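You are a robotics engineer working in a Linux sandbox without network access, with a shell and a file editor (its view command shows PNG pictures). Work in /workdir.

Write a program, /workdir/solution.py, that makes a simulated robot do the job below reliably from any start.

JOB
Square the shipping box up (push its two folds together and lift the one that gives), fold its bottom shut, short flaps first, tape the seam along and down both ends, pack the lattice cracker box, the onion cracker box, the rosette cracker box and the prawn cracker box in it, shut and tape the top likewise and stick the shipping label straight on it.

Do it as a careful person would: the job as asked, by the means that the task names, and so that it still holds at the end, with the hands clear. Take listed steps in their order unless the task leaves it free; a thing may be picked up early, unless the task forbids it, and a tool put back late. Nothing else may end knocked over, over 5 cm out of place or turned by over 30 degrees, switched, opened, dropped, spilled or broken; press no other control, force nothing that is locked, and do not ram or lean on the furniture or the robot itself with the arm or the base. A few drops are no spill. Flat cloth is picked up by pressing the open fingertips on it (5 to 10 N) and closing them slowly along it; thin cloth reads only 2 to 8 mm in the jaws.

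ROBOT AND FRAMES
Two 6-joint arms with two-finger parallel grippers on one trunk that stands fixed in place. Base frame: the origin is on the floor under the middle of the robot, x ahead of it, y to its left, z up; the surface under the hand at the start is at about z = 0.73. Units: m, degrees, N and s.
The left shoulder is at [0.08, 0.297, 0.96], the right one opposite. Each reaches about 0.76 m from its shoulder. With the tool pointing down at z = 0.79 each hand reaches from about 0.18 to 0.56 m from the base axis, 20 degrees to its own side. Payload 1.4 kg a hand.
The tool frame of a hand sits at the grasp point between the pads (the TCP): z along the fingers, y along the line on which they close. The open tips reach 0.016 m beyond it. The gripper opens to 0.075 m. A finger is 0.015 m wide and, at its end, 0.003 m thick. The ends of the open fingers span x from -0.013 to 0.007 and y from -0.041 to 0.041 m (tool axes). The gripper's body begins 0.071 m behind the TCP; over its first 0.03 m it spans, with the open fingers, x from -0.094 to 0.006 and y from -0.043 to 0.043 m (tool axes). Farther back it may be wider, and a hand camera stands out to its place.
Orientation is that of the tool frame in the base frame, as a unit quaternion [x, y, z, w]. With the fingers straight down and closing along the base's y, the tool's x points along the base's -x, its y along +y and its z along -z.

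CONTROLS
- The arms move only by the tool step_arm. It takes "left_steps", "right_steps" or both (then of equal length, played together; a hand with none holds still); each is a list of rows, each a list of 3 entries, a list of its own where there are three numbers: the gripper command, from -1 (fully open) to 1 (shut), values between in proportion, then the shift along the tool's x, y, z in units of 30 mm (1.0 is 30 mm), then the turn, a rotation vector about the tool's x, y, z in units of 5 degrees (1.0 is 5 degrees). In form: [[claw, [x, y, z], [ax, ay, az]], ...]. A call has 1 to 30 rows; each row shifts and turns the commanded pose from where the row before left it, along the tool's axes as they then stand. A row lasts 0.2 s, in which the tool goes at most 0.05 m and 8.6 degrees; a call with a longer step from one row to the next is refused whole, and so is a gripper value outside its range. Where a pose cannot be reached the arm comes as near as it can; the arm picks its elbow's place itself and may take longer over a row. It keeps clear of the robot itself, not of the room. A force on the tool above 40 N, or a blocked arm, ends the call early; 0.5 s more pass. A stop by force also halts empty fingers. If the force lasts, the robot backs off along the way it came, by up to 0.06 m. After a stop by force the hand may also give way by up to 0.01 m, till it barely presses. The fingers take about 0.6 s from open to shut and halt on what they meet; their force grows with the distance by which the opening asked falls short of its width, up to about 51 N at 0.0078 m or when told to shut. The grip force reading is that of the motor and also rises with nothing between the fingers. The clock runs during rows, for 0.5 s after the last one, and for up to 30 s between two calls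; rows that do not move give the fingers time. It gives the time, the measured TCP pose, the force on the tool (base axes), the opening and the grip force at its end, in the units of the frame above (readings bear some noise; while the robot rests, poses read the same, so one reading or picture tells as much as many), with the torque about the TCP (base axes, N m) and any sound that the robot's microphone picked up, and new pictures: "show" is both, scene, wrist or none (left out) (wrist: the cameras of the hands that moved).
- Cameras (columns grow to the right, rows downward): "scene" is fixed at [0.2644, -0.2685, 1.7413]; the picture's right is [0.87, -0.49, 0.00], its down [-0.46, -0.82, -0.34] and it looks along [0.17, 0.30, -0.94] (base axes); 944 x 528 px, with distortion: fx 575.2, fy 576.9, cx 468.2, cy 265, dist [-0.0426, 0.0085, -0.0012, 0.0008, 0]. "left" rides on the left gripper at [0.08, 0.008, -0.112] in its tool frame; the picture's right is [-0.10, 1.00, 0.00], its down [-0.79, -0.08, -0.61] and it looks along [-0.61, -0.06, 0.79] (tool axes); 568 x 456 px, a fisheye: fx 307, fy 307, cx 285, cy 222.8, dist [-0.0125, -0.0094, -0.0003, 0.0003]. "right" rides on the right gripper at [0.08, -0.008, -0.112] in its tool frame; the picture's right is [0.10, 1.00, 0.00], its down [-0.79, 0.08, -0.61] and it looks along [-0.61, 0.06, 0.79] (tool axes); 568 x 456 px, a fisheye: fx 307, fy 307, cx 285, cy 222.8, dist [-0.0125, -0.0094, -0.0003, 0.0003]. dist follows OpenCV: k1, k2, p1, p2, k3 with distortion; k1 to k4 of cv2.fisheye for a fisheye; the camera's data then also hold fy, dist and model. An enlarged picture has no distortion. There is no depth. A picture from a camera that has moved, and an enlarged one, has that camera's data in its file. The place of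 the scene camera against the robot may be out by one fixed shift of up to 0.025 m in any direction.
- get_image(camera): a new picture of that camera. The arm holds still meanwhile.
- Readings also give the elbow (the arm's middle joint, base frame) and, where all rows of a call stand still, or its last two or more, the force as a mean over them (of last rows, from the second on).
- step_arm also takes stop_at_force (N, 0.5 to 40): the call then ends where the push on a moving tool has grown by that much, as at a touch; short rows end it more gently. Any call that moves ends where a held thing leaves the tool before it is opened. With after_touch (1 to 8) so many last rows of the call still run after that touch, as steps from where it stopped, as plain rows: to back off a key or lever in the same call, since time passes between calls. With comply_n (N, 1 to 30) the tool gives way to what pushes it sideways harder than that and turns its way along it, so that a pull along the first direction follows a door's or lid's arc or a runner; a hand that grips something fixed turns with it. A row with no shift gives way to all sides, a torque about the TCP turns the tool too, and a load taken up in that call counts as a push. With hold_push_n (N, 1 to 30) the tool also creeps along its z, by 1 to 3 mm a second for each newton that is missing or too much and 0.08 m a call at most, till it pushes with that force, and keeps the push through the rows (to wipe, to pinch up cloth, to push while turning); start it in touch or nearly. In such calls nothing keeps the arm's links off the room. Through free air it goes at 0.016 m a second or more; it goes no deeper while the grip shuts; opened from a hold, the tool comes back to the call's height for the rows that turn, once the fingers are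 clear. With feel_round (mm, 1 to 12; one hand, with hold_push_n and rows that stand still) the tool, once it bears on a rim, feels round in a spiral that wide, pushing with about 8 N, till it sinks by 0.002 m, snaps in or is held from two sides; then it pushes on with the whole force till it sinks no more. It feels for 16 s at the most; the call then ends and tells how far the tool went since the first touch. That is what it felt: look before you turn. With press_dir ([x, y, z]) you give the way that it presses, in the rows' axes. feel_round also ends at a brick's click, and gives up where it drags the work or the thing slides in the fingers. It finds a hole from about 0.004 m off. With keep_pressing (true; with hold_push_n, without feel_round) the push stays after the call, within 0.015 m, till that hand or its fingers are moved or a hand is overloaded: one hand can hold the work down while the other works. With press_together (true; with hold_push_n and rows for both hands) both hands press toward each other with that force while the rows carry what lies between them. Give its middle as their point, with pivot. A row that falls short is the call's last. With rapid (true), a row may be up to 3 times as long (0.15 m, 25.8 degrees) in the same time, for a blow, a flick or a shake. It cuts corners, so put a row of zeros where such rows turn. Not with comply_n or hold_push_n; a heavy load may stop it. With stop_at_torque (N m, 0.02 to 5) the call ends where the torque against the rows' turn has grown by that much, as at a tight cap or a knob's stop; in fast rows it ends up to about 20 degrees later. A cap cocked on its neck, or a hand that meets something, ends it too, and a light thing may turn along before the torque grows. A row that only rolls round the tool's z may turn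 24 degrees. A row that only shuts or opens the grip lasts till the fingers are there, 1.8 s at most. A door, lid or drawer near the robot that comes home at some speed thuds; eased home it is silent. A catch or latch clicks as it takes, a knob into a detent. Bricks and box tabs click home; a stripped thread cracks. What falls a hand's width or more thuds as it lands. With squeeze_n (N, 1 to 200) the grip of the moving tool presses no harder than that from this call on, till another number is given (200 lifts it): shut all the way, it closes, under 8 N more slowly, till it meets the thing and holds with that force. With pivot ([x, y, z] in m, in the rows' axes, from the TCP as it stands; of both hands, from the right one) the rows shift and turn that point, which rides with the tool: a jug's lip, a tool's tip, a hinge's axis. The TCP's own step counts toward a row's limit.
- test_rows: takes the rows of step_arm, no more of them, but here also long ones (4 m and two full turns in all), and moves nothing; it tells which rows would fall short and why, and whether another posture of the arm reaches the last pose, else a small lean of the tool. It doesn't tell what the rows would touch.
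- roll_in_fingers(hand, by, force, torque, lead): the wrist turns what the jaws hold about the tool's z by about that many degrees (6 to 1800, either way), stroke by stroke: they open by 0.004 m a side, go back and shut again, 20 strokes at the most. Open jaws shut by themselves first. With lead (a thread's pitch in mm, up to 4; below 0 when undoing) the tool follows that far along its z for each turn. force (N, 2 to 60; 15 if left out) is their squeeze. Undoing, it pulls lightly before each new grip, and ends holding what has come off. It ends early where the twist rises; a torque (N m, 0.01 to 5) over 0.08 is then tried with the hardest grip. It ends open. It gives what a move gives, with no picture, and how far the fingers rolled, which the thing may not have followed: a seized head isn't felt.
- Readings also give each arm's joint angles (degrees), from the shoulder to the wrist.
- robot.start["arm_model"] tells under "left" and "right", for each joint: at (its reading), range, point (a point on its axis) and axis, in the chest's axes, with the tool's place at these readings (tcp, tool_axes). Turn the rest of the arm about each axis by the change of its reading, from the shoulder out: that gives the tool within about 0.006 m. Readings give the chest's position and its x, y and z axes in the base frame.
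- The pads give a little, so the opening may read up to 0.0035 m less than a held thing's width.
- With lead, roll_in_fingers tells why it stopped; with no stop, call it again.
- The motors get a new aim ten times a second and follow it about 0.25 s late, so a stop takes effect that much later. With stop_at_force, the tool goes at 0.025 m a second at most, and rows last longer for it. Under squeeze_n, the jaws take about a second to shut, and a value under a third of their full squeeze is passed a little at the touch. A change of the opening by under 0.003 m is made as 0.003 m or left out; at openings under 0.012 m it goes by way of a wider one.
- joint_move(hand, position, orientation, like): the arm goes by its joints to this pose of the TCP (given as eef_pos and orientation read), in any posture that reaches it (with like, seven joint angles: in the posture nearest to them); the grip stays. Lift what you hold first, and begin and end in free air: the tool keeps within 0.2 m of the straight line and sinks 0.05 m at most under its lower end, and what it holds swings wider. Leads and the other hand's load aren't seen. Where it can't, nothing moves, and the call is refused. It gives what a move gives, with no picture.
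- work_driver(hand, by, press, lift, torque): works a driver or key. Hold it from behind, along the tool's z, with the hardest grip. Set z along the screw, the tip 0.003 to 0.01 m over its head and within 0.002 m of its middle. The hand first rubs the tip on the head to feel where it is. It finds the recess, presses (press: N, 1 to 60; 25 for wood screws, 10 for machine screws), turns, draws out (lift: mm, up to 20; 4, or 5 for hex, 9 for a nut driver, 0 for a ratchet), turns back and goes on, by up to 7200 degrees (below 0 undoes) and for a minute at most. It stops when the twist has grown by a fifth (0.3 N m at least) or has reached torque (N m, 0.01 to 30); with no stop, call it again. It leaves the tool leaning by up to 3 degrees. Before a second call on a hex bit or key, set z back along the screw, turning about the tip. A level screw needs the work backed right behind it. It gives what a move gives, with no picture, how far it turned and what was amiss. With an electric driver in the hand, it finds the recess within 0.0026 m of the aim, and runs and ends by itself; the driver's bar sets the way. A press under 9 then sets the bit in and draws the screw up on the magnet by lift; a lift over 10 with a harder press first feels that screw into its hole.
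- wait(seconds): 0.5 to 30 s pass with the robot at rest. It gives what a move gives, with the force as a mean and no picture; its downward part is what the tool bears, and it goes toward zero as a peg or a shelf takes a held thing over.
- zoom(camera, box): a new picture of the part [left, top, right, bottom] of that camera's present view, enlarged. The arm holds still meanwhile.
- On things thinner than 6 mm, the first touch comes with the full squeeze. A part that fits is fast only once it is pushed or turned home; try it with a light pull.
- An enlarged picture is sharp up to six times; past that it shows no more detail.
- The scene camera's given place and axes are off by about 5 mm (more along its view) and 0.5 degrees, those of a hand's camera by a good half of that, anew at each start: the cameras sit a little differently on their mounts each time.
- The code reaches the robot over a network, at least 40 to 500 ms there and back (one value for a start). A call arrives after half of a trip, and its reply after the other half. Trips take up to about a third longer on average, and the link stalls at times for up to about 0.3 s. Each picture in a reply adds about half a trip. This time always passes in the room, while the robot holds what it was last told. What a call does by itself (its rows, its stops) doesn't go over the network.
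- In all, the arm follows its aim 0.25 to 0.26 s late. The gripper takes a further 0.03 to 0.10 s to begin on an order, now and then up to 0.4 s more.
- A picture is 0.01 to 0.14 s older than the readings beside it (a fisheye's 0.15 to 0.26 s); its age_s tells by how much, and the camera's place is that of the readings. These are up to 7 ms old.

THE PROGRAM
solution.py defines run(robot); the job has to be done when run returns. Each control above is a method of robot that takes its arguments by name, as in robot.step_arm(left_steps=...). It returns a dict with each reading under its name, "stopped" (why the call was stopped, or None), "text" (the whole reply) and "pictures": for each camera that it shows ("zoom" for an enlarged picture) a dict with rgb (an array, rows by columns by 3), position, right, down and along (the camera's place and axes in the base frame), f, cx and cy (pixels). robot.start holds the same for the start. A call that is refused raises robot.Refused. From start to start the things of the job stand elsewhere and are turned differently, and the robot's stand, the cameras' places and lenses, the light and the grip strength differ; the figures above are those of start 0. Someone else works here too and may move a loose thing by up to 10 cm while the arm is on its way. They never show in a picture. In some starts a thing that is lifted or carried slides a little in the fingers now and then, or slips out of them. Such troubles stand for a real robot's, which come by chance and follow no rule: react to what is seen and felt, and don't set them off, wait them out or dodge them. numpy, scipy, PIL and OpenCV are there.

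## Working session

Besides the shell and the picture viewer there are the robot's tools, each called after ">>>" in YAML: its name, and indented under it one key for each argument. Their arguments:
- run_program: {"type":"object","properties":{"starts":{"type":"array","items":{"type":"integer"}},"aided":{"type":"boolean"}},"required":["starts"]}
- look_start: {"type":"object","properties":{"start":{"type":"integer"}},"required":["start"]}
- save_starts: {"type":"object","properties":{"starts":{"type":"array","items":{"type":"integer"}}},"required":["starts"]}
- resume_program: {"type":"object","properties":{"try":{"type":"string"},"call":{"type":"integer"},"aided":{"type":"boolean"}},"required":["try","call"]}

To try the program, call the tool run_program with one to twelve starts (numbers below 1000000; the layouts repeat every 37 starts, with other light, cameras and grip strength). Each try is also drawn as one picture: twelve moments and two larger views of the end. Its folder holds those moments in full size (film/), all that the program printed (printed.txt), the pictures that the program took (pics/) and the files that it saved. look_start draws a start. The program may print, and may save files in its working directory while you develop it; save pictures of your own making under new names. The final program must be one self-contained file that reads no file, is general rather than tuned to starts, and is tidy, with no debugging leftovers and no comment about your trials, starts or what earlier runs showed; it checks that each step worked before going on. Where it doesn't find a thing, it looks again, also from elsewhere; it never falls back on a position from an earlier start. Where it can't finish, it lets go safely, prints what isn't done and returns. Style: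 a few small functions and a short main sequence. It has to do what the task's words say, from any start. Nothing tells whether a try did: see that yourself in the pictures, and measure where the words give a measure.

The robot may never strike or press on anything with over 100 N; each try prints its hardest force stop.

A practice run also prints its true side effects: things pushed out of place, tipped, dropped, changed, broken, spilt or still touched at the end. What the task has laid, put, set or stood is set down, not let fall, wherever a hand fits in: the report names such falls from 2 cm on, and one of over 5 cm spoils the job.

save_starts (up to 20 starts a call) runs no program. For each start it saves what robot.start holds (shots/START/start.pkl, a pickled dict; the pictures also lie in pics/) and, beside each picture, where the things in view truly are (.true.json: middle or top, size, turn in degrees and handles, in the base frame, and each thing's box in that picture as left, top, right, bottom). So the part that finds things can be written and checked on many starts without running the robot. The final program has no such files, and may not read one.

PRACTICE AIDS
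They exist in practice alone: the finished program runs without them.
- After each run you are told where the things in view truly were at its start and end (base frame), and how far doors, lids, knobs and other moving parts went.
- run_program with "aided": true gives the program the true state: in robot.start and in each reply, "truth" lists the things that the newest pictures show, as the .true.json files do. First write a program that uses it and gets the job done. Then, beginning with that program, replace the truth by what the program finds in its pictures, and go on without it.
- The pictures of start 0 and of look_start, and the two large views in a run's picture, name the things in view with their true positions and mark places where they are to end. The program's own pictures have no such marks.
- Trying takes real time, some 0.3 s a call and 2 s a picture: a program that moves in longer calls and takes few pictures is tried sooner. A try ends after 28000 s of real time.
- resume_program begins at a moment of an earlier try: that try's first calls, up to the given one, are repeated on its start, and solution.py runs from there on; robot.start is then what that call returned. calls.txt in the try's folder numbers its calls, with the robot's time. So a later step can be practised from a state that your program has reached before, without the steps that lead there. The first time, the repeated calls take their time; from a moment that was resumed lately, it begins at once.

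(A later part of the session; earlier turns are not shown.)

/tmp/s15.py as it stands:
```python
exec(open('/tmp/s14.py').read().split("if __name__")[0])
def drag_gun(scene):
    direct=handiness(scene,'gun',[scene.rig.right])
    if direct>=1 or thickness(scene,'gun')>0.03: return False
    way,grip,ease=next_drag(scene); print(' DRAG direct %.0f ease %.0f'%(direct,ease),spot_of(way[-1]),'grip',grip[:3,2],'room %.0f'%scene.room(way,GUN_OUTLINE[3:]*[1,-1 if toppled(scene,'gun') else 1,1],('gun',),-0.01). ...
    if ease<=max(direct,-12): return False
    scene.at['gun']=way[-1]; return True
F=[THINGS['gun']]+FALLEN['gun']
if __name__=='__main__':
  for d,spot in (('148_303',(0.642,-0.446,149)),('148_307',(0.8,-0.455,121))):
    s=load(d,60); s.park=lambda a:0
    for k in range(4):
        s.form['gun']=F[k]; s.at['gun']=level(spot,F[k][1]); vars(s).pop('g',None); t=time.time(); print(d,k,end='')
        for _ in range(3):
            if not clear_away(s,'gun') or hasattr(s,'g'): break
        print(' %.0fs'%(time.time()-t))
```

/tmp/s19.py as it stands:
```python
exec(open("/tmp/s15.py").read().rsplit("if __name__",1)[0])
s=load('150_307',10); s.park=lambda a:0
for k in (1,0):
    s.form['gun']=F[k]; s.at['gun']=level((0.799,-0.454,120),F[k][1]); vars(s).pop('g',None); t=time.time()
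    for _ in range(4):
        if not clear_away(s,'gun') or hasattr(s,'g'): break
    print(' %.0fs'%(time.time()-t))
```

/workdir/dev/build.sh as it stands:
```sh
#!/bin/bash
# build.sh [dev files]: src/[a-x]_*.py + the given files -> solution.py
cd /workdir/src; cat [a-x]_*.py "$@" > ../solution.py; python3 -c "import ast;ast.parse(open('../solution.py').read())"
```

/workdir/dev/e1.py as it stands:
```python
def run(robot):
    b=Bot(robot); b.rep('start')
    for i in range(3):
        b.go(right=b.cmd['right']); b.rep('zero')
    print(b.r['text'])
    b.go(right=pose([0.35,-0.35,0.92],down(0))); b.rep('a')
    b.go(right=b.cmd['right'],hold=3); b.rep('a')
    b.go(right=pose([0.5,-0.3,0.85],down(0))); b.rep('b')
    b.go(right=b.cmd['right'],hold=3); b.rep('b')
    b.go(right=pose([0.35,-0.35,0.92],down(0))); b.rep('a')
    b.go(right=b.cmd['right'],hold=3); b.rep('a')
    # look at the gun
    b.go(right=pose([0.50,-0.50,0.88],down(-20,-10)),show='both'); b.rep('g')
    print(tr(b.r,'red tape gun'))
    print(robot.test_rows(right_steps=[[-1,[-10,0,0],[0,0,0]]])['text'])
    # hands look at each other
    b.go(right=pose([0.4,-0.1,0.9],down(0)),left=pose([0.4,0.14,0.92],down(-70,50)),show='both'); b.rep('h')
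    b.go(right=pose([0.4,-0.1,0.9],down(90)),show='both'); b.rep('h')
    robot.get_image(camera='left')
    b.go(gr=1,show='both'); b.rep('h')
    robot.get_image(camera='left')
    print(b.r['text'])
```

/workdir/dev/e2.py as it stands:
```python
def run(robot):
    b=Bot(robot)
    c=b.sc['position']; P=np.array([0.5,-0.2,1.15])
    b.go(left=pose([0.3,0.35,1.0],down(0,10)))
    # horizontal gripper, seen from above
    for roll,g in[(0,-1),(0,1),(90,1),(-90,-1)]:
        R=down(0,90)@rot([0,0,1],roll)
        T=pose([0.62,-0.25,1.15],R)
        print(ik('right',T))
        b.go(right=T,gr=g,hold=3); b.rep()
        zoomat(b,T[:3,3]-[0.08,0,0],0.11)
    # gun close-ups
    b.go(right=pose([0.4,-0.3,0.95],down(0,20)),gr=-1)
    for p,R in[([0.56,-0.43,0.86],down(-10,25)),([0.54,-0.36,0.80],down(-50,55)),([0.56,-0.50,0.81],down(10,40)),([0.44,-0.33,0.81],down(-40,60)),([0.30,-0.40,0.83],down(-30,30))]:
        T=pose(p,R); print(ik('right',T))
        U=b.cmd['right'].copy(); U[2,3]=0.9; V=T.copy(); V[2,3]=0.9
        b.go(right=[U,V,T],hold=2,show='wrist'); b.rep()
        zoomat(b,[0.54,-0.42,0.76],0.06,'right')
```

```bash
cd /workdir && dev/build.sh && python3 -m pyflakes solution.py; python3 /tmp/s19.py; cp solution.py /tmp/final_B.py; cp -r src /tmp/src_B; wc solution.py
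```

```text
 DRAG direct -60 ease -4 [  0.517  -0.477 137.927] grip [-0.557 -0.321 -0.766] room -15 TAKE right [0.022 0.    0.003] [ 0.174 -0.    -0.985] 3.6 cost 22.8 PUT [ 0.375 -0.675 70.   ] 0.835 tool z [ 0.983 -0.179 -0.045] 7.6 1s
 DRAG direct -27 ease -30 [  0.626  -0.374 163.233] grip [ 0.22  -0.604 -0.766] room -12 0s
  2494  16242 125747 solution.py
python3.13: No module named pyflakes
```

>>> run_program:
  starts: [310,311,312,313,314,315,316,317,318,319]
  aided: false

```text
start 310: the program ran to its end; ended at 1226 s after 797 calls; force stops 0; side effects: none; picture: runs/151_start310/film.png
truly, at the start (base frame, m): shipping box middle [0.48, -0.026, 0.732], turned -87.0 degrees; lattice cracker box middle [0.447, 0.266, 0.749], turned -25.0 degrees; shipping box inside top [0.435, -0.028, 0.813], turned -87.0 degrees; onion cracker box middle [0.454, 0.383, 0.749], turned 80.0 degrees; rosette cracker box middle [0.506, 0.158, 0.749], turned 129.0 degrees; prawn cracker box middle [0.551, 0.394, 0.749], turned 77.0 degrees; shipping label middle [0.66, 0.126, 0.805], turned -100.0 degrees; shipping box left bottom flap middle [0.391, 0.0, 0.738], turned to 0.0 degrees (shut 90.0, open 0.0); shipping box front bottom flap middle [0.388, -0.03, 0.732], turned to 0.0 degrees (shut 90.0, open 0.0); shipping box back bottom flap middle [0.396, -0.19, 0.741], turned to 0.0 degrees (shut 90.0, open 0.0); shipping box left wall middle [0.478, 0.004, 0.738], turned to 2.0 degrees (shut 90.0, open 0.0); shipping box back wall middle [0.487, -0.186, 0.741], turned to 178.0 degrees (shut 90.0, open 0.0); shipping box left top flap middle [0.566, 0.008, 0.738], turned to 0.0 degrees (shut 90.0, open 0.0); shipping box front top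 flap middle [0.571, -0.022, 0.732], turned to 0.0 degrees (shut 90.0, open 0.0); label feeder middle [0.685, 0.122, 0.767], turned -100.0 degrees; shipping box back top flap middle [0.578, -0.182, 0.741], turned to 0.0 degrees (shut 90.0, open 0.0)
truly, at the end (base frame, m): shipping box middle [0.532, -0.055, 0.782], turned -42.0 degrees; shipping label middle [0.502, -0.088, 0.835], turned -131.0 degrees
truly, parts that move: shipping box left bottom flap turns from 90 (shut) to 0 (open) degrees: 0 at the start, 0 to 162.7 on the way, 89.7 at the end; shipping box front bottom flap turns from 90 (shut) to 0 (open) degrees: 0 at the start, -7.8 to 90.3 on the way, 90 at the end; shipping box back bottom flap turns from 90 (shut) to 0 (open) degrees: 0 at the start, -5 to 90.3 on the way, 90 at the end; shipping box left wall turns from 90 (shut) to 0 (open) degrees: 2 at the start, 2 to 109.3 on the way, 91.7 at the end; shipping box back wall turns from 90 (shut) to 0 (open) degrees: 178 at the start, 70.7 to 178 on the way, 88.3 at the end; shipping box left top flap turns from 90 (shut) to 0 (open) degrees: 0 at the start, -0.8 to 169 on the way, 90 at the end; shipping box front top flap turns from 90 (shut) to 0 (open) degrees: 0 at the start, -5.1 to 90.3 on the way, 90.3 at the end; shipping box back top flap turns from 90 (shut) to 0 (open) degrees: 0 at the start, -7.4 to 90.3 on the way, 89.9 at the end

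start 311: the program ran to its end; ended at 1191 s after 810 calls; force stops 0; side effects: none; picture: runs/151_start311/film.png
truly, at the start (base frame, m): shipping box middle [0.473, -0.002, 0.732], turned -88.0 degrees; lattice cracker box middle [0.382, 0.182, 0.749], turned 95.0 degrees; shipping box inside top [0.429, -0.004, 0.813], turned -88.0 degrees; onion cracker box middle [0.488, 0.34, 0.749], turned -69.0 degrees; rosette cracker box middle [0.491, 0.228, 0.749], turned -176.0 degrees; prawn cracker box middle [0.614, 0.409, 0.749], turned 23.0 degrees; shipping label middle [0.641, 0.232, 0.805], turned -110.0 degrees; shipping box left bottom flap middle [0.385, 0.025, 0.738], turned to 0.0 degrees (shut 90.0, open 0.0); shipping box front bottom flap middle [0.382, -0.005, 0.732], turned to 0.0 degrees (shut 90.0, open 0.0); shipping box left wall middle [0.472, 0.028, 0.738], turned to 2.0 degrees (shut 90.0, open 0.0); shipping box back bottom flap middle [0.388, -0.165, 0.741], turned to 0.0 degrees (shut 90.0, open 0.0); shipping box back wall middle [0.48, -0.162, 0.741], turned to 178.0 degrees (shut 90.0, open 0.0); shipping box left top flap middle [0.56, 0.032, 0.738], turned to 0.0 degrees (shut 90.0, open 0.0); shipping box front top flap middle [0.565, 0.002, 0.732], turned to 0.0 degrees (shut 90.0, open 0.0); shipping box back top flap middle [0.571, -0.158, 0.741], turned to 0.0 degrees (shut 90.0, open 0.0); label feeder middle [0.665, 0.223, 0.767], turned -110.0 degrees
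truly, at the end (base frame, m): shipping box middle [0.523, -0.062, 0.782], turned -41.0 degrees; shipping label middle [0.49, -0.095, 0.835], turned -131.0 degrees
truly, parts that move: shipping box left bottom flap turns from 90 (shut) to 0 (open) degrees: 0 at the start, 0 to 155 on the way, 89.7 at the end; shipping box front bottom flap turns from 90 (shut) to 0 (open) degrees: 0 at the start, -7.3 to 90.3 on the way, 90 at the end; shipping box left wall turns from 90 (shut) to 0 (open) degrees: 2 at the start, 2 to 109.2 on the way, 91.8 at the end; shipping box back bottom flap turns from 90 (shut) to 0 (open) degrees: 0 at the start, -7.1 to 90.3 on the way, 90 at the end; shipping box back wall turns from 90 (shut) to 0 (open) degrees: 178 at the start, 70.8 to 178 on the way, 88.2 at the end; shipping box left top flap turns from 90 (shut) to 0 (open) degrees: 0 at the start, -0.8 to 167.2 on the way, 90 at the end; shipping box front top flap turns from 90 (shut) to 0 (open) degrees: 0 at the start, -3.8 to 90.3 on the way, 90.3 at the end; shipping box back top flap turns from 90 (shut) to 0 (open) degrees: 0 at the start, -7.5 to 90.3 on the way, 89.9 at the end

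start 312: the program ran to its end; ended at 1380 s after 821 calls; force stops 0; side effects: none; picture: runs/151_start312/film.png
truly, at the start (base frame, m): shipping box middle [0.419, -0.076, 0.732], turned -100.0 degrees; lattice cracker box middle [0.259, 0.132, 0.749], turned -89.0 degrees; shipping box inside top [0.375, -0.068, 0.813], turned -100.0 degrees; onion cracker box middle [0.344, 0.238, 0.749], turned 90.0 degrees; rosette cracker box middle [0.404, 0.138, 0.749], turned 12.0 degrees; prawn cracker box middle [0.35, 0.397, 0.749], turned -116.0 degrees; shipping label middle [0.568, 0.188, 0.805], turned -93.0 degrees; shipping box left bottom flap middle [0.338, -0.031, 0.738], turned to 0.0 degrees (shut 90.0, open 0.0); shipping box front bottom flap middle [0.329, -0.06, 0.732], turned to 0.0 degrees (shut 90.0, open 0.0); shipping box left wall middle [0.424, -0.046, 0.738], turned to 2.0 degrees (shut 90.0, open 0.0); shipping box back bottom flap middle [0.301, -0.218, 0.741], turned to 0.0 degrees (shut 90.0, open 0.0); shipping box back wall middle [0.391, -0.234, 0.741], turned to 178.0 degrees (shut 90.0, open 0.0); shipping box left top flap middle [0.51, -0.061, 0.738], turned to 0.0 degrees (shut 90.0, open 0.0); shipping box front top flap middle [0.509, -0.092, 0.732], turned to 0.0 degrees (shut 90.0, open 0.0); shipping box back top flap middle [0.481, -0.249, 0.741], turned to 0.0 degrees (shut 90.0, open 0.0); label feeder middle [0.594, 0.186, 0.767], turned -93.0 degrees
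truly, at the end (base frame, m): shipping box middle [0.49, -0.111, 0.782], turned -52.0 degrees; shipping label middle [0.451, -0.135, 0.835], turned -144.0 degrees
truly, parts that move: shipping box left bottom flap turns from 90 (shut) to 0 (open) degrees: 0 at the start, 0 to 162.3 on the way, 89.7 at the end; shipping box front bottom flap turns from 90 (shut) to 0 (open) degrees: 0 at the start, -7.1 to 90.3 on the way, 90 at the end; shipping box left wall turns from 90 (shut) to 0 (open) degrees: 2 at the start, 2 to 109.3 on the way, 91.6 at the end; shipping box back bottom flap turns from 90 (shut) to 0 (open) degrees: 0 at the start, -4.7 to 90.3 on the way, 90 at the end; shipping box back wall turns from 90 (shut) to 0 (open) degrees: 178 at the start, 70.7 to 178 on the way, 88.4 at the end; shipping box left top flap turns from 90 (shut) to 0 (open) degrees: 0 at the start, -1.1 to 166.9 on the way, 90 at the end; shipping box front top flap turns from 90 (shut) to 0 (open) degrees: 0 at the start, -5.9 to 90.3 on the way, 90.3 at the end; shipping box back top flap turns from 90 (shut) to 0 (open) degrees: 0 at the start, -7.4 to 90.3 on the way, 90 at the end

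start 313: the program ran to its end; ended at 1523 s after 863 calls; force stops 0; side effects: none; picture: runs/151_start313/film.png
truly, at the start (base frame, m): shipping box middle [0.5, -0.088, 0.732], turned -90.0 degrees; lattice cracker box middle [0.52, 0.091, 0.749], turned 66.0 degrees; shipping box inside top [0.455, -0.088, 0.813], turned -90.0 degrees; onion cracker box middle [0.393, 0.177, 0.749], turned 10.0 degrees; rosette cracker box middle [0.595, 0.285, 0.749], turned 52.0 degrees; prawn cracker box middle [0.369, 0.07, 0.749], turned -81.0 degrees; shipping label middle [0.625, 0.162, 0.805], turned -90.0 degrees; shipping box left bottom flap middle [0.413, -0.058, 0.738], turned to 0.0 degrees (shut 90.0, open 0.0); shipping box front bottom flap middle [0.409, -0.088, 0.732], turned to 0.0 degrees (shut 90.0, open 0.0); label feeder middle [0.651, 0.162, 0.767], turned -90.0 degrees; shipping box back bottom flap middle [0.409, -0.248, 0.741], turned to 0.0 degrees (shut 90.0, open 0.0); shipping box left wall middle [0.5, -0.058, 0.738], turned to 2.0 degrees (shut 90.0, open 0.0); shipping box left top flap middle [0.587, -0.058, 0.738], turned to 0.0 degrees (shut 90.0, open 0.0); shipping box back wall middle [0.5, -0.248, 0.741], turned to 178.0 degrees (shut 90.0, open 0.0); shipping box front top flap middle [0.591, -0.088, 0.732], turned to 0.0 degrees (shut 90.0, open 0.0)
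truly, at the end (base frame, m): shipping box middle [0.381, -0.16, 0.782], turned 137.0 degrees; shipping label middle [0.463, -0.075, 0.836], turned -133.0 degrees; shipping box right top flap middle [0.385, -0.055, 0.829], turned to 90.0 degrees (shut 90.0, open 0.0); shipping box right wall middle [0.356, -0.026, 0.782], turned to 91.7 degrees (shut 90.0, open 0.0)
truly, parts that move: shipping box left bottom flap turns from 90 (shut) to 0 (open) degrees: 0 at the start, 0 to 165.5 on the way, 89.7 at the end; shipping box front bottom flap turns from 90 (shut) to 0 (open) degrees: 0 at the start, -7.7 to 90.3 on the way, 90 at the end; shipping box back bottom flap turns from 90 (shut) to 0 (open) degrees: 0 at the start, -5 to 90.3 on the way, 90 at the end; shipping box left wall turns from 90 (shut) to 0 (open) degrees: 2 at the start, 2 to 111.6 on the way, 91.7 at the end; shipping box left top flap turns from 90 (shut) to 0 (open) degrees: 0 at the start, -1.5 to 97.6 on the way, 89.9 at the end; shipping box back wall turns from 90 (shut) to 0 (open) degrees: 178 at the start, 68.4 to 178 on the way, 88.3 at the end; shipping box front top flap turns from 90 (shut) to 0 (open) degrees: 0 at the start, -6.3 to 90.3 on the way, 90.1 at the end; shipping box back top flap turns from 90 (shut) to 0 (open) degrees: 0 at the start, -2.8 to 90.3 on the way, 90.2 at the end

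start 314: the program ran to its end; ended at 1471 s after 857 calls; force stops 0; side effects: none; picture: runs/151_start314/film.png
truly, at the start (base frame, m): shipping box middle [0.372, -0.134, 0.732], turned -105.0 degrees; lattice cracker box middle [0.649, 0.049, 0.749], turned 28.0 degrees; shipping box inside top [0.329, -0.123, 0.813], turned -105.0 degrees; onion cracker box middle [0.606, 0.154, 0.749], turned 176.0 degrees; rosette cracker box middle [0.545, -0.001, 0.749], turned -39.0 degrees; prawn cracker box middle [0.719, 0.219, 0.749], turned 163.0 degrees; shipping label middle [0.709, -0.069, 0.805], turned -98.0 degrees; shipping box left bottom flap middle [0.295, -0.083, 0.738], turned to 0.0 degrees (shut 90.0, open 0.0); shipping box front bottom flap middle [0.284, -0.111, 0.732], turned to 0.0 degrees (shut 90.0, open 0.0); shipping box left wall middle [0.38, -0.105, 0.738], turned to 2.0 degrees (shut 90.0, open 0.0); shipping box left top flap middle [0.464, -0.127, 0.738], turned to 0.0 degrees (shut 90.0, open 0.0); shipping box back bottom flap middle [0.243, -0.265, 0.741], turned to 0.0 degrees (shut 90.0, open 0.0); shipping box front top flap middle [0.461, -0.158, 0.732], turned to 0.0 degrees (shut 90.0, open 0.0); shipping box back wall middle [0.331, -0.289, 0.741], turned to 178.0 degrees (shut 90.0, open 0.0); shipping box back top flap middle [0.42, -0.312, 0.741], turned to 0.0 degrees (shut 90.0, open 0.0); red tape gun middle [0.194, -0.438, 0.759], turned -34.0 degrees
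truly, at the end (base frame, m): shipping box middle [0.496, -0.042, 0.782], turned -29.0 degrees; shipping label middle [0.483, -0.082, 0.835], turned -119.0 degrees; red tape gun middle [0.198, -0.494, 0.759], turned 10.0 degrees
truly, parts that move: shipping box left bottom flap turns from 90 (shut) to 0 (open) degrees: 0 at the start, 0 to 165.9 on the way, 89.7 at the end; shipping box front bottom flap turns from 90 (shut) to 0 (open) degrees: 0 at the start, -7.6 to 90.3 on the way, 90 at the end; shipping box left wall turns from 90 (shut) to 0 (open) degrees: 2 at the start, 2 to 105.7 on the way, 88.3 at the end; shipping box left top flap turns from 90 (shut) to 0 (open) degrees: 0 at the start, -1.2 to 165.4 on the way, 90 at the end; shipping box back bottom flap turns from 90 (shut) to 0 (open) degrees: 0 at the start, -5.6 to 90.3 on the way, 90 at the end; shipping box front top flap turns from 90 (shut) to 0 (open) degrees: 0 at the start, -4.2 to 90.3 on the way, 90.3 at the end; shipping box back wall turns from 90 (shut) to 0 (open) degrees: 178 at the start, 74.3 to 178 on the way, 91.7 at the end; shipping box back top flap turns from 90 (shut) to 0 (open) degrees: 0 at the start, -7 to 90.3 on the way, 89.8 at the end

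start 315: the program ran to its end; ended at 1501 s after 975 calls; force stops 0; side effects: none; picture: runs/151_start315/film.png
truly, at the start (base frame, m): shipping box middle [0.388, -0.123, 0.732], turned -81.0 degrees; lattice cracker box middle [0.28, 0.081, 0.749], turned 32.0 degrees; shipping box inside top [0.344, -0.13, 0.813], turned -81.0 degrees; onion cracker box middle [0.288, 0.245, 0.749], turned 170.0 degrees; rosette cracker box middle [0.402, 0.075, 0.749], turned 161.0 degrees; prawn cracker box middle [0.385, 0.21, 0.749], turned -86.0 degrees; shipping label middle [0.494, 0.203, 0.805], turned -71.0 degrees; shipping box left bottom flap middle [0.297, -0.107, 0.738], turned to 0.0 degrees (shut 90.0, open 0.0); shipping box front bottom flap middle [0.298, -0.137, 0.732], turned to 0.0 degrees (shut 90.0, open 0.0); shipping box left wall middle [0.384, -0.093, 0.738], turned to 2.0 degrees (shut 90.0, open 0.0); shipping box left top flap middle [0.47, -0.08, 0.738], turned to 0.0 degrees (shut 90.0, open 0.0); shipping box front top flap middle [0.478, -0.109, 0.732], turned to 0.0 degrees (shut 90.0, open 0.0); shipping box back bottom flap middle [0.322, -0.295, 0.741], turned to 0.0 degrees (shut 90.0, open 0.0); label feeder middle [0.519, 0.212, 0.767], turned -71.0 degrees; shipping box back wall middle [0.412, -0.281, 0.741], turned to 178.0 degrees (shut 90.0, open 0.0); shipping box back top flap middle [0.503, -0.267, 0.741], turned to 0.0 degrees (shut 90.0, open 0.0)
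truly, at the end (base frame, m): shipping box middle [0.512, -0.081, 0.782], turned -48.0 degrees; shipping label middle [0.475, -0.111, 0.836], turned -139.0 degrees; label feeder middle [0.519, 0.212, 0.767], turned -71.0 degrees; red tape gun middle [0.412, -0.46, 0.759], turned -4.0 degrees
truly, parts that move: shipping box left bottom flap turns from 90 (shut) to 0 (open) degrees: 0 at the start, -0.4 to 163.3 on the way, 89.7 at the end; shipping box front bottom flap turns from 90 (shut) to 0 (open) degrees: 0 at the start, -6.7 to 90.3 on the way, 90 at the end; shipping box left wall turns from 90 (shut) to 0 (open) degrees: 2 at the start, 2 to 109 on the way, 91.5 at the end; shipping box left top flap turns from 90 (shut) to 0 (open) degrees: 0 at the start, -1 to 169.3 on the way, 89.9 at the end; shipping box front top flap turns from 90 (shut) to 0 (open) degrees: 0 at the start, -3.4 to 90.3 on the way, 90.2 at the end; shipping box back bottom flap turns from 90 (shut) to 0 (open) degrees: 0 at the start, -5.6 to 90.3 on the way, 90 at the end; shipping box back wall turns from 90 (shut) to 0 (open) degrees: 178 at the start, 71 to 178 on the way, 88.5 at the end; shipping box back top flap turns from 90 (shut) to 0 (open) degrees: 0 at the start, -7.5 to 90.3 on the way, 90 at the end
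Trouble in tape_seam: the tape does not run

start 316: the program ran to its end; ended at 1273 s after 827 calls; force stops 0; side effects: none; picture: runs/151_start316/film.png
truly, at the start (base frame, m): shipping box middle [0.45, -0.088, 0.732], turned -90.0 degrees; lattice cracker box middle [0.336, 0.149, 0.749], turned 98.0 degrees; shipping box inside top [0.405, -0.088, 0.813], turned -90.0 degrees; onion cracker box middle [0.337, 0.321, 0.749], turned -89.0 degrees; rosette cracker box middle [0.441, 0.157, 0.749], turned -12.0 degrees; prawn cracker box middle [0.487, 0.296, 0.749], turned -108.0 degrees; shipping label middle [0.575, 0.162, 0.805], turned -90.0 degrees; shipping box left bottom flap middle [0.363, -0.058, 0.738], turned to 0.0 degrees (shut 90.0, open 0.0); shipping box front bottom flap middle [0.359, -0.088, 0.732], turned to 0.0 degrees (shut 90.0, open 0.0); shipping box left wall middle [0.45, -0.058, 0.738], turned to 2.0 degrees (shut 90.0, open 0.0); shipping box back bottom flap middle [0.359, -0.248, 0.741], turned to 0.0 degrees (shut 90.0, open 0.0); shipping box back wall middle [0.45, -0.248, 0.741], turned to 178.0 degrees (shut 90.0, open 0.0); shipping box left top flap middle [0.537, -0.058, 0.738], turned to 0.0 degrees (shut 90.0, open 0.0); shipping box front top flap middle [0.541, -0.088, 0.732], turned to 0.0 degrees (shut 90.0, open 0.0); shipping box back top flap middle [0.541, -0.248, 0.741], turned to 0.0 degrees (shut 90.0, open 0.0); label feeder middle [0.601, 0.162, 0.767], turned -90.0 degrees
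truly, at the end (base frame, m): shipping box middle [0.491, -0.068, 0.782], turned -40.0 degrees; shipping label middle [0.46, -0.102, 0.835], turned -130.0 degrees
truly, parts that move: shipping box left bottom flap turns from 90 (shut) to 0 (open) degrees: 0 at the start, 0 to 164.3 on the way, 89.7 at the end; shipping box front bottom flap turns from 90 (shut) to 0 (open) degrees: 0 at the start, -7.4 to 90.3 on the way, 90 at the end; shipping box left wall turns from 90 (shut) to 0 (open) degrees: 2 at the start, 2 to 110.8 on the way, 91.8 at the end; shipping box back bottom flap turns from 90 (shut) to 0 (open) degrees: 0 at the start, -6.3 to 90.3 on the way, 90 at the end; shipping box back wall turns from 90 (shut) to 0 (open) degrees: 178 at the start, 69.2 to 178 on the way, 88.2 at the end; shipping box left top flap turns from 90 (shut) to 0 (open) degrees: 0 at the start, -1.4 to 168.3 on the way, 90 at the end; shipping box front top flap turns from 90 (shut) to 0 (open) degrees: 0 at the start, -19.1 to 90.3 on the way, 90.3 at the end; shipping box back top flap turns from 90 (shut) to 0 (open) degrees: 0 at the start, -7.5 to 90.3 on the way, 90 at the end

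start 317: the program ran to its end; ended at 1367 s after 854 calls; force stops 0; side effects: none; picture: runs/151_start317/film.png
truly, at the start (base frame, m): shipping box middle [0.404, -0.25, 0.732], turned -133.0 degrees; lattice cracker box middle [0.465, 0.017, 0.749], turned -119.0 degrees; shipping box inside top [0.371, -0.22, 0.813], turned -133.0 degrees; onion cracker box middle [0.59, 0.174, 0.749], turned 155.0 degrees; rosette cracker box middle [0.506, -0.1, 0.749], turned -50.0 degrees; prawn cracker box middle [0.6, -0.002, 0.749], turned -158.0 degrees; shipping label middle [0.681, -0.095, 0.805], turned -144.0 degrees; shipping box front bottom flap middle [0.337, -0.188, 0.732], turned to 0.0 degrees (shut 90.0, open 0.0); shipping box left bottom flap middle [0.36, -0.168, 0.738], turned to 0.0 degrees (shut 90.0, open 0.0); shipping box back bottom flap middle [0.229, -0.306, 0.741], turned to 0.0 degrees (shut 90.0, open 0.0); shipping box left wall middle [0.425, -0.228, 0.738], turned to 2.0 degrees (shut 90.0, open 0.0); shipping box right bottom flap middle [0.211, -0.33, 0.735], turned to -0.0 degrees (shut 90.0, open 0.0); shipping box back wall middle [0.296, -0.367, 0.741], turned to 178.0 degrees (shut 90.0, open 0.0); shipping box left top flap middle [0.489, -0.287, 0.738], turned to 0.0 degrees (shut 90.0, open 0.0); shipping box front top flap middle [0.471, -0.312, 0.732], turned to 0.0 degrees (shut 90.0, open 0.0); shipping box back top flap middle [0.363, -0.429, 0.741], turned to 0.0 degrees (shut 90.0, open 0.0)
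truly, at the end (base frame, m): shipping box middle [0.48, 0.0, 0.782], turned -28.0 degrees; shipping label middle [0.455, -0.037, 0.835], turned -116.0 degrees; red tape gun middle [0.075, -0.524, 0.759], turned -21.0 degrees; shipping box left top flap middle [0.376, -0.039, 0.829], turned to 90.0 degrees (shut 90.0, open 0.0); shipping box left wall middle [0.341, -0.019, 0.782], turned to 91.7 degrees (shut 90.0, open 0.0); leaflet middle [0.505, -0.571, 0.863], turned -125.0 degrees
truly, parts that move: shipping box front bottom flap turns from 90 (shut) to 0 (open) degrees: 0 at the start, -8.1 to 90.3 on the way, 90 at the end; shipping box left bottom flap turns from 90 (shut) to 0 (open) degrees: 0 at the start, 0 to 166.5 on the way, 89.7 at the end; shipping box back bottom flap turns from 90 (shut) to 0 (open) degrees: 0 at the start, -4.8 to 90.3 on the way, 90 at the end; shipping box left wall turns from 90 (shut) to 0 (open) degrees: 2 at the start, 2 to 108.3 on the way, 91.7 at the end; shipping box right bottom flap turns from 90 (shut) to 0 (open) degrees: -0 at the start, -0.9 to 145.5 on the way, 89.7 at the end; shipping box back wall turns from 90 (shut) to 0 (open) degrees: 178 at the start, 71.7 to 178 on the way, 88.3 at the end; shipping box left top flap turns from 90 (shut) to 0 (open) degrees: 0 at the start, -1.1 to 162.5 on the way, 90 at the end; shipping box front top flap turns from 90 (shut) to 0 (open) degrees: 0 at the start, -3.4 to 90.3 on the way, 90.2 at the end

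start 318: the program ran to its end; ended at 1505 s after 983 calls; force stops 0; side effects: none; picture: runs/151_start318/film.png
truly, at the start (base frame, m): shipping box middle [0.422, -0.126, 0.732], turned -110.0 degrees; lattice cracker box middle [0.483, 0.083, 0.749], turned 109.0 degrees; shipping box inside top [0.38, -0.111, 0.813], turned -110.0 degrees; onion cracker box middle [0.65, 0.254, 0.749], turned -69.0 degrees; rosette cracker box middle [0.61, 0.033, 0.749], turned -117.0 degrees; prawn cracker box middle [0.703, 0.107, 0.749], turned 103.0 degrees; shipping label middle [0.696, -0.087, 0.805], turned -138.0 degrees; shipping box front bottom flap middle [0.336, -0.096, 0.732], turned to 0.0 degrees (shut 90.0, open 0.0); shipping box left bottom flap middle [0.35, -0.068, 0.738], turned to 0.0 degrees (shut 90.0, open 0.0); shipping box left wall middle [0.432, -0.098, 0.738], turned to 2.0 degrees (shut 90.0, open 0.0); shipping box back bottom flap middle [0.282, -0.246, 0.741], turned to 0.0 degrees (shut 90.0, open 0.0); shipping box back wall middle [0.368, -0.277, 0.741], turned to 178.0 degrees (shut 90.0, open 0.0); shipping box front top flap middle [0.508, -0.157, 0.732], turned to 0.0 degrees (shut 90.0, open 0.0); shipping box left top flap middle [0.514, -0.127, 0.738], turned to 0.0 degrees (shut 90.0, open 0.0); shipping box back top flap middle [0.454, -0.308, 0.741], turned to 0.0 degrees (shut 90.0, open 0.0); red tape gun middle [0.201, -0.379, 0.759], turned -45.0 degrees
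truly, at the end (base frame, m): shipping box middle [0.516, -0.048, 0.782], turned -36.0 degrees; shipping label middle [0.486, -0.082, 0.835], turned -126.0 degrees; red tape gun middle [0.27, -0.361, 0.759], turned -75.0 degrees
truly, parts that move: shipping box front bottom flap turns from 90 (shut) to 0 (open) degrees: 0 at the start, -7.7 to 90.3 on the way, 90 at the end; shipping box left bottom flap turns from 90 (shut) to 0 (open) degrees: 0 at the start, 0 to 164.8 on the way, 89.7 at the end; shipping box left wall turns from 90 (shut) to 0 (open) degrees: 2 at the start, 2 to 110.1 on the way, 91.6 at the end; shipping box back bottom flap turns from 90 (shut) to 0 (open) degrees: 0 at the start, -6.6 to 90.3 on the way, 90 at the end; shipping box back wall turns from 90 (shut) to 0 (open) degrees: 178 at the start, 69.9 to 178 on the way, 88.4 at the end; shipping box front top flap turns from 90 (shut) to 0 (open) degrees: 0 at the start, -4 to 90.3 on the way, 90.2 at the end; shipping box left top flap turns from 90 (shut) to 0 (open) degrees: 0 at the start, -1.2 to 166.9 on the way, 89.9 at the end; shipping box back top flap turns from 90 (shut) to 0 (open) degrees: 0 at the start, -7.6 to 90.3 on the way, 89.9 at the end

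start 319: the program ran to its end; ended at 2057 s after 1150 calls; force stops 0; side effects: none; picture: runs/151_start319/film.png
truly, at the start (base frame, m): shipping box middle [0.362, -0.204, 0.732], turned -135.0 degrees; lattice cracker box middle [0.407, 0.047, 0.749], turned -123.0 degrees; shipping box inside top [0.33, -0.172, 0.813], turned -135.0 degrees; onion cracker box middle [0.547, 0.154, 0.749], turned -124.0 degrees; rosette cracker box middle [0.486, -0.069, 0.749], turned -123.0 degrees; prawn cracker box middle [0.629, 0.055, 0.749], turned 145.0 degrees; shipping label middle [0.627, -0.115, 0.805], turned -135.0 degrees; shipping box left wall middle [0.383, -0.182, 0.738], turned to 2.0 degrees (shut 90.0, open 0.0); shipping box left bottom flap middle [0.321, -0.121, 0.738], turned to 0.0 degrees (shut 90.0, open 0.0); shipping box front bottom flap middle [0.297, -0.139, 0.732], turned to 0.0 degrees (shut 90.0, open 0.0); shipping box left top flap middle [0.445, -0.244, 0.738], turned to 0.0 degrees (shut 90.0, open 0.0); shipping box front top flap middle [0.427, -0.268, 0.732], turned to 0.0 degrees (shut 90.0, open 0.0); shipping box back wall middle [0.249, -0.317, 0.741], turned to 178.0 degrees (shut 90.0, open 0.0); shipping box back bottom flap middle [0.184, -0.252, 0.741], turned to 0.0 degrees (shut 90.0, open 0.0); shipping box back top flap middle [0.313, -0.381, 0.741], turned to 0.0 degrees (shut 90.0, open 0.0); shipping box right bottom flap middle [0.166, -0.276, 0.735], turned to -0.0 degrees (shut 90.0, open 0.0)
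truly, at the end (base frame, m): shipping box middle [0.502, -0.074, 0.782], turned -55.0 degrees; shipping label middle [0.461, -0.099, 0.836], turned -145.0 degrees; red tape gun middle [0.099, -0.529, 0.759], turned -17.0 degrees; shipping box left wall middle [0.37, -0.028, 0.782], turned to 91.6 degrees (shut 90.0, open 0.0); shipping box left top flap middle [0.392, -0.062, 0.829], turned to 89.9 degrees (shut 90.0, open 0.0)
truly, parts that move: shipping box left wall turns from 90 (shut) to 0 (open) degrees: 2 at the start, 2 to 109.8 on the way, 91.6 at the end; shipping box left bottom flap turns from 90 (shut) to 0 (open) degrees: 0 at the start, 0 to 160.7 on the way, 89.7 at the end; shipping box front bottom flap turns from 90 (shut) to 0 (open) degrees: 0 at the start, -7.9 to 90.3 on the way, 90 at the end; shipping box left top flap turns from 90 (shut) to 0 (open) degrees: 0 at the start, -0.9 to 163.8 on the way, 89.9 at the end; shipping box front top flap turns from 90 (shut) to 0 (open) degrees: 0 at the start, -6.6 to 90.3 on the way, 90.2 at the end; shipping box back wall turns from 90 (shut) to 0 (open) degrees: 178 at the start, 70.2 to 178 on the way, 88.4 at the end; shipping box back bottom flap turns from 90 (shut) to 0 (open) degrees: 0 at the start, -6.2 to 90.3 on the way, 90 at the end; shipping box back top flap turns from 90 (shut) to 0 (open) degrees: 0 at the start, -7.7 to 90.3 on the way, 90 at the end
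Trouble in tape_seam: the tape gun cannot be fetched while the left hand holds the seam
Trouble in tape_seam: the tape does not run
Trouble in tape_seam: the tape does not run
```

```bash
cd /workdir; cmp solution.py /tmp/final_B.py && echo same; cat /tmp/e1.py /tmp/e2.py; ls runs/151_start313 runs/151_start313/film; for d in runs/151_start*; do echo $d $(cat $d/printed.txt | tr '\n' '|'); done
```

```text
same
import sys,glob,cv2,numpy as np,json
from PIL import Image
# e1.py RUN: crops of the box in the last film frame of each start
ims=[]
for d in sorted(glob.glob('/workdir/runs/%s_start*'%sys.argv[1])):
    fs=sorted(glob.glob(d+'/film/*.png'))
    if not fs: continue
    im=np.array(Image.open(fs[-1]).convert('RGB')); h,w=im.shape[:2]
    c=im[int(h*.2):int(h*.85),int(w*.32):int(w*.72)].copy(); c=cv2.resize(c,(380,345),interpolation=cv2.INTER_CUBIC)
    cv2.putText(c,d.split('start')[-1],(5,20),0,0.7,(255,255,0),2); ims.append(c)
cols=4; o=np.zeros((345*-(-len(ims)//cols),380*cols,3),np.uint8)
for k,i in enumerate(ims): o[k//cols*345:k//cols*345+345,k%cols*380:k%cols*380+380]=i
Image.fromarray(o).save('/workdir/pics/a.png')
# e2.py RUN: both end walls and the lid, rectified, after each taping
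import sys; A=sys.argv[1:]; sys.argv=sys.argv[:1]
exec(open('/tmp/t2.py').read().split("if __name__")[0])
rows=[]
for d in sorted(glob.glob('/workdir/runs/%s_start*'%A[0])):
    if len(A)>1 and d.split('start')[-1] not in A[1:]: continue
    ns=re.findall(r'#(\d+) tape_seam \(',open(d+'/log.txt').read()); row=[]
    for n in ns[-2:]:
        g=pickle.load(open(f'{d}/look_{n}.pkl','rb')); vs=undump(d,g['views'])
        b=Box(S(),g['T'],g['shear']); b.upper,b.lower=g['upper'],g['lower']; b.fit(vs,False,0.03,1,3); F=LAST[0]
        for side in (-1,1):
            ys,zs=np.meshgrid(np.linspace(-0.07,0.07,140)*side,np.linspace(0.06,-0.06,120)); P=place(b.T,np.c_[np.full(ys.size,0.112*side),ys.ravel(),zs.ravel()])
            best=None
            for v,nd in zip(F.views,F.nudges):
                T=nudged(v.T,nd); uv=v.pixels(place(inverse(T),P)).astype(np.float32).reshape(120,140,2)
                e=T[:3,3]-P.mean(0); q=(e@b.T[:3,0]*side)/length(e)**2*cv2.remap(v.free,uv,None,cv2.INTER_LINEAR).mean()*v.picture['f']
                if best is None or q>best[0]: best=(q,cv2.remap(v.picture['rgb'],uv,None,cv2.INTER_LINEAR))
            im=np.clip(best[1]*(130/max(np.median(best[1][...,0]),20)),0,255).astype(np.uint8); im[:,-2:]=255; im[-2:]=255
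            for z in (0,0.02,-0.02): im[int((0.06-z)*1000),:10]=(0,255,0)
            row.append(im)
    if row:
        row+=[np.zeros((120,140,3),np.uint8)]*(4-len(row)); r=np.ascontiguousarray(np.hstack(row)); cv2.putText(r,d.split('start')[-1],(3,14),0,0.5,(255,255,0),1); rows.append(r)
rows+=[0*rows[0]]*(len(rows)%2)
Image.fromarray(np.vstack([np.hstack(rows[i:i+2]) for i in range(0,len(rows),2)])).save('/workdir/pics/a.png')
runs/151_start313:
calls.txt
film
film.png
pics
printed.txt
solution.py

runs/151_start313/film:
00_0s.png
01_195s.png
02_468s.png
03_696s.png
04_847s.png
05_972s.png
06_1096s.png
07_1147s.png
08_1262s.png
09_1405s.png
10_1492s.png
11_1523s.png
runs/151_start310
runs/151_start311
runs/151_start312
runs/151_start313
runs/151_start314
runs/151_start315 Trouble in tape_seam: the tape does not run|
runs/151_start316
runs/151_start317
runs/151_start318
runs/151_start319 Trouble in tape_seam: the tape gun cannot be fetched while the left hand holds the seam|Trouble in tape_seam: the tape does not run|Trouble in tape_seam: the tape does not run|
```

View /workdir/runs/151_start313/film.png

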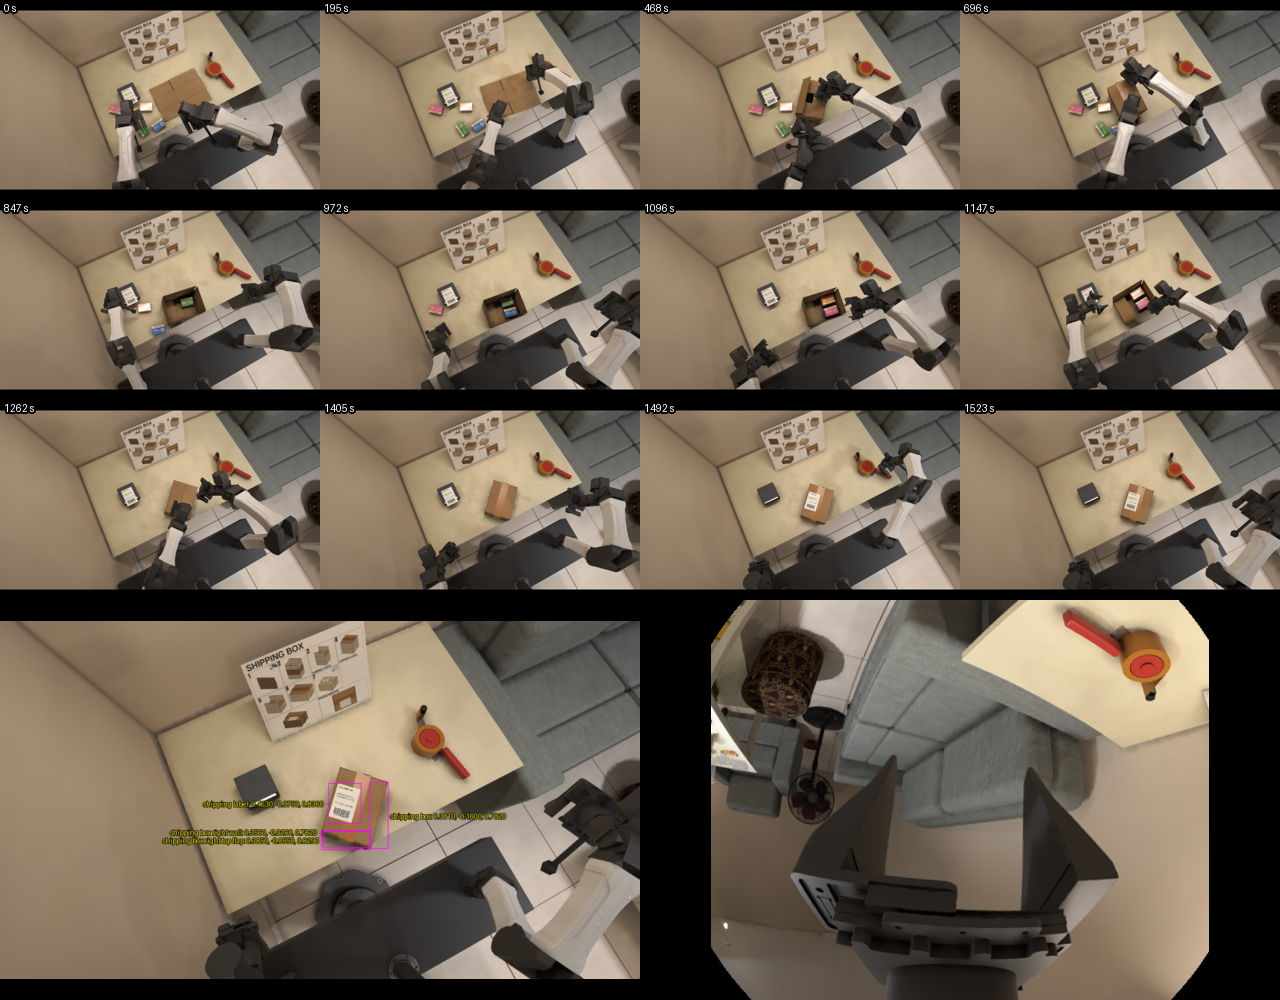

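```bash
cd /workdir && python3 /tmp/e1.py 151; cp pics/a.png pics/ends151.png; for s in 310 313 319; do ls runs/151_start$s/pics | grep png | sort -n | tail -32 | sed 's/.png//' | tr '\n' ' '; echo; done; cat src/k_label.py | sed -n 1,80p
```

```text
696_scene 697_left 698_right 701_scene 702_left 703_right 709_right 712_right 752_right 761_scene 762_left 763_right 766_scene 767_left 768_right 771_scene 772_left 773_right 782_scene 783_right 785_scene 786_left 787_right 808_scene 809_right 814_right 821_scene 822_right 824_scene 825_left 826_scene 827_left 
756_scene 757_left 758_right 762_scene 763_left 764_right 771_right 774_right 815_right 824_scene 825_left 826_right 829_scene 830_left 831_right 834_scene 835_left 836_right 845_scene 846_right 848_scene 849_left 850_right 873_scene 874_right 880_right 887_scene 888_right 890_scene 891_left 892_scene 893_left 
1037_left 1038_right 1042_scene 1043_left 1044_right 1050_right 1053_right 1098_right 1110_scene 1111_left 1112_right 1115_scene 1116_left 1117_right 1121_scene 1122_left 1123_right 1131_scene 1132_left 1133_right 1135_scene 1136_left 1137_right 1158_scene 1159_right 1166_right 1173_scene 1174_right 1176_scene 1177_left 1178_scene 1179_left 


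# ---------------------------------------------------------------- the label

LABEL_Y = 0.036


def laying(roll):
    """The hand's poses that lay the hanging label on the box, and that back away from it."""
    return np.array([pose((x, LABEL_Y, 0.049 + z), flat_hand(pitch, roll)) for x, z, pitch in (
        (-0.03, 0.085, 72), (-0.032, 0.065, 74), (-0.043, 0.045, 78), (-0.052, 0.025, 80), (-0.056, 0.014, 80),
        (-0.085, 0.014, 80), (-0.1, 0.03, 72))])


def on_label(x, z):
    return tip_at((x, LABEL_Y, 0.049 + z), down(90, 40), STRAIGHT_EDGE)


def label_in(scene, T, reach):
    """Looks for the label about a frame; returns its spot in that frame, if it shows."""
    fit = Fit(lambda x: moved(T @ level(x, 0), sheet(0, 0, 0.057, 0.038)), ["label"], np.zeros(3), (reach, reach, 500 * reach),
              scene.views(T[:3, 3]), reach, 0.008)
    return fit.x if fit.share > 0.55 else None


def take_label(box):
    """Pinches the end of the label that stands out from its feeder and peels it off."""
    scene, rig, (left, right) = box.scene, box.rig, box.rig.arms
    scene.watch(right, box.T)
    for _ in range(4):
        pitch, roll = grid((72, 64), (1, -1)).T
        grips = pose((-0.057, 0, 0.004), flat_hand(pitch, roll))
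        ease = [left.ease(scene.at["label"], T, scene.blocks("label"), 0.03) for T in (grips, shifted(grips, -0.05 * X), raised(grips, 0.1))]
        left.grip = grip = grips[(np.minimum(np.min(ease, 0), 8) + roll).argmax()]
        scene.transit(left, scene.at["label"] @ shifted(grip, (-0.05, 0, 0.01)), 0.03)
        if scene.recheck("label") > 0.02:
            continue
        L = scene.at["label"]
        rig.settle({left: shifted(grip, -0.04 * X)}, L, 3, 0.002)
        rig.settle({left: grip}, L, 3, 0.002)
        rig.grip(left, 0, 4, squeeze_n=200)
        rig.go({left: [shifted(grip, d) for d in ((0, 0, 0.01), (0.005, 0, 0.025), (0.01, 0, 0.05), (0, 0, 0.1))]}, L, 0.3, speed=0.006)
        left.carry([[0, 0, 0.06, 0.05]], name="label")
        scene.transit(left, box.T @ raised(laying(np.sign(grip[2, 1]))[0], 0.02), speed=0.02)
        if label_in(scene, L, 0.006) is None:
            return
        left.carry(None)
    raise Trouble("the label did not come off its feeder")


def stick_label(box):
    scene, rig, (left, right) = box.scene, box.rig, box.rig.arms
    way = laying(np.sign(left.grip[2, 1]))
    for _ in range(3):
        scene.transit(left, box.T @ raised(way[0], 0.02), speed=0.02)
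        if box.look(0.015, 1, 1) < 0.02:
            break
    B = box.T
    left.carry(None)
    for T in way[:5]:
        rig.settle({left: T}, B, tolerance=0.003)
    scene.transit(right, B @ on_label(0.025, 0.05), 0.03)
    rig.settle({right: on_label(0.025, 0.02)}, B)
    rig.go({right: (on_label(0.025, 0), -8 * Z)}, B, 0.5, touching=[right], speed=0.008)
    rig.grip(left, 0.012)
    rig.go({left: list(way[5:])}, B, 0.3, speed=0.006)
    scene.park(left)
    for x in (0.04, 0, -0.04):
        rig.go({right: (on_label(x, 0), -7 * Z)}, B, 0.5, touching=[right], speed=0.008)
    rig.go({right: [right.pose, raised(right.pose, 0.05)]}, speed=0.015)
    scene.watch(right, B)


def check_label(box):
    box.look(0.015, 1, 1)
    spot = label_in(box.scene, box.T @ pose((0, LABEL_Y, LID)), 0.015)
    check(spot is not None and abs(spot[2]) < 8, "the label does not lie straight on the box")
```

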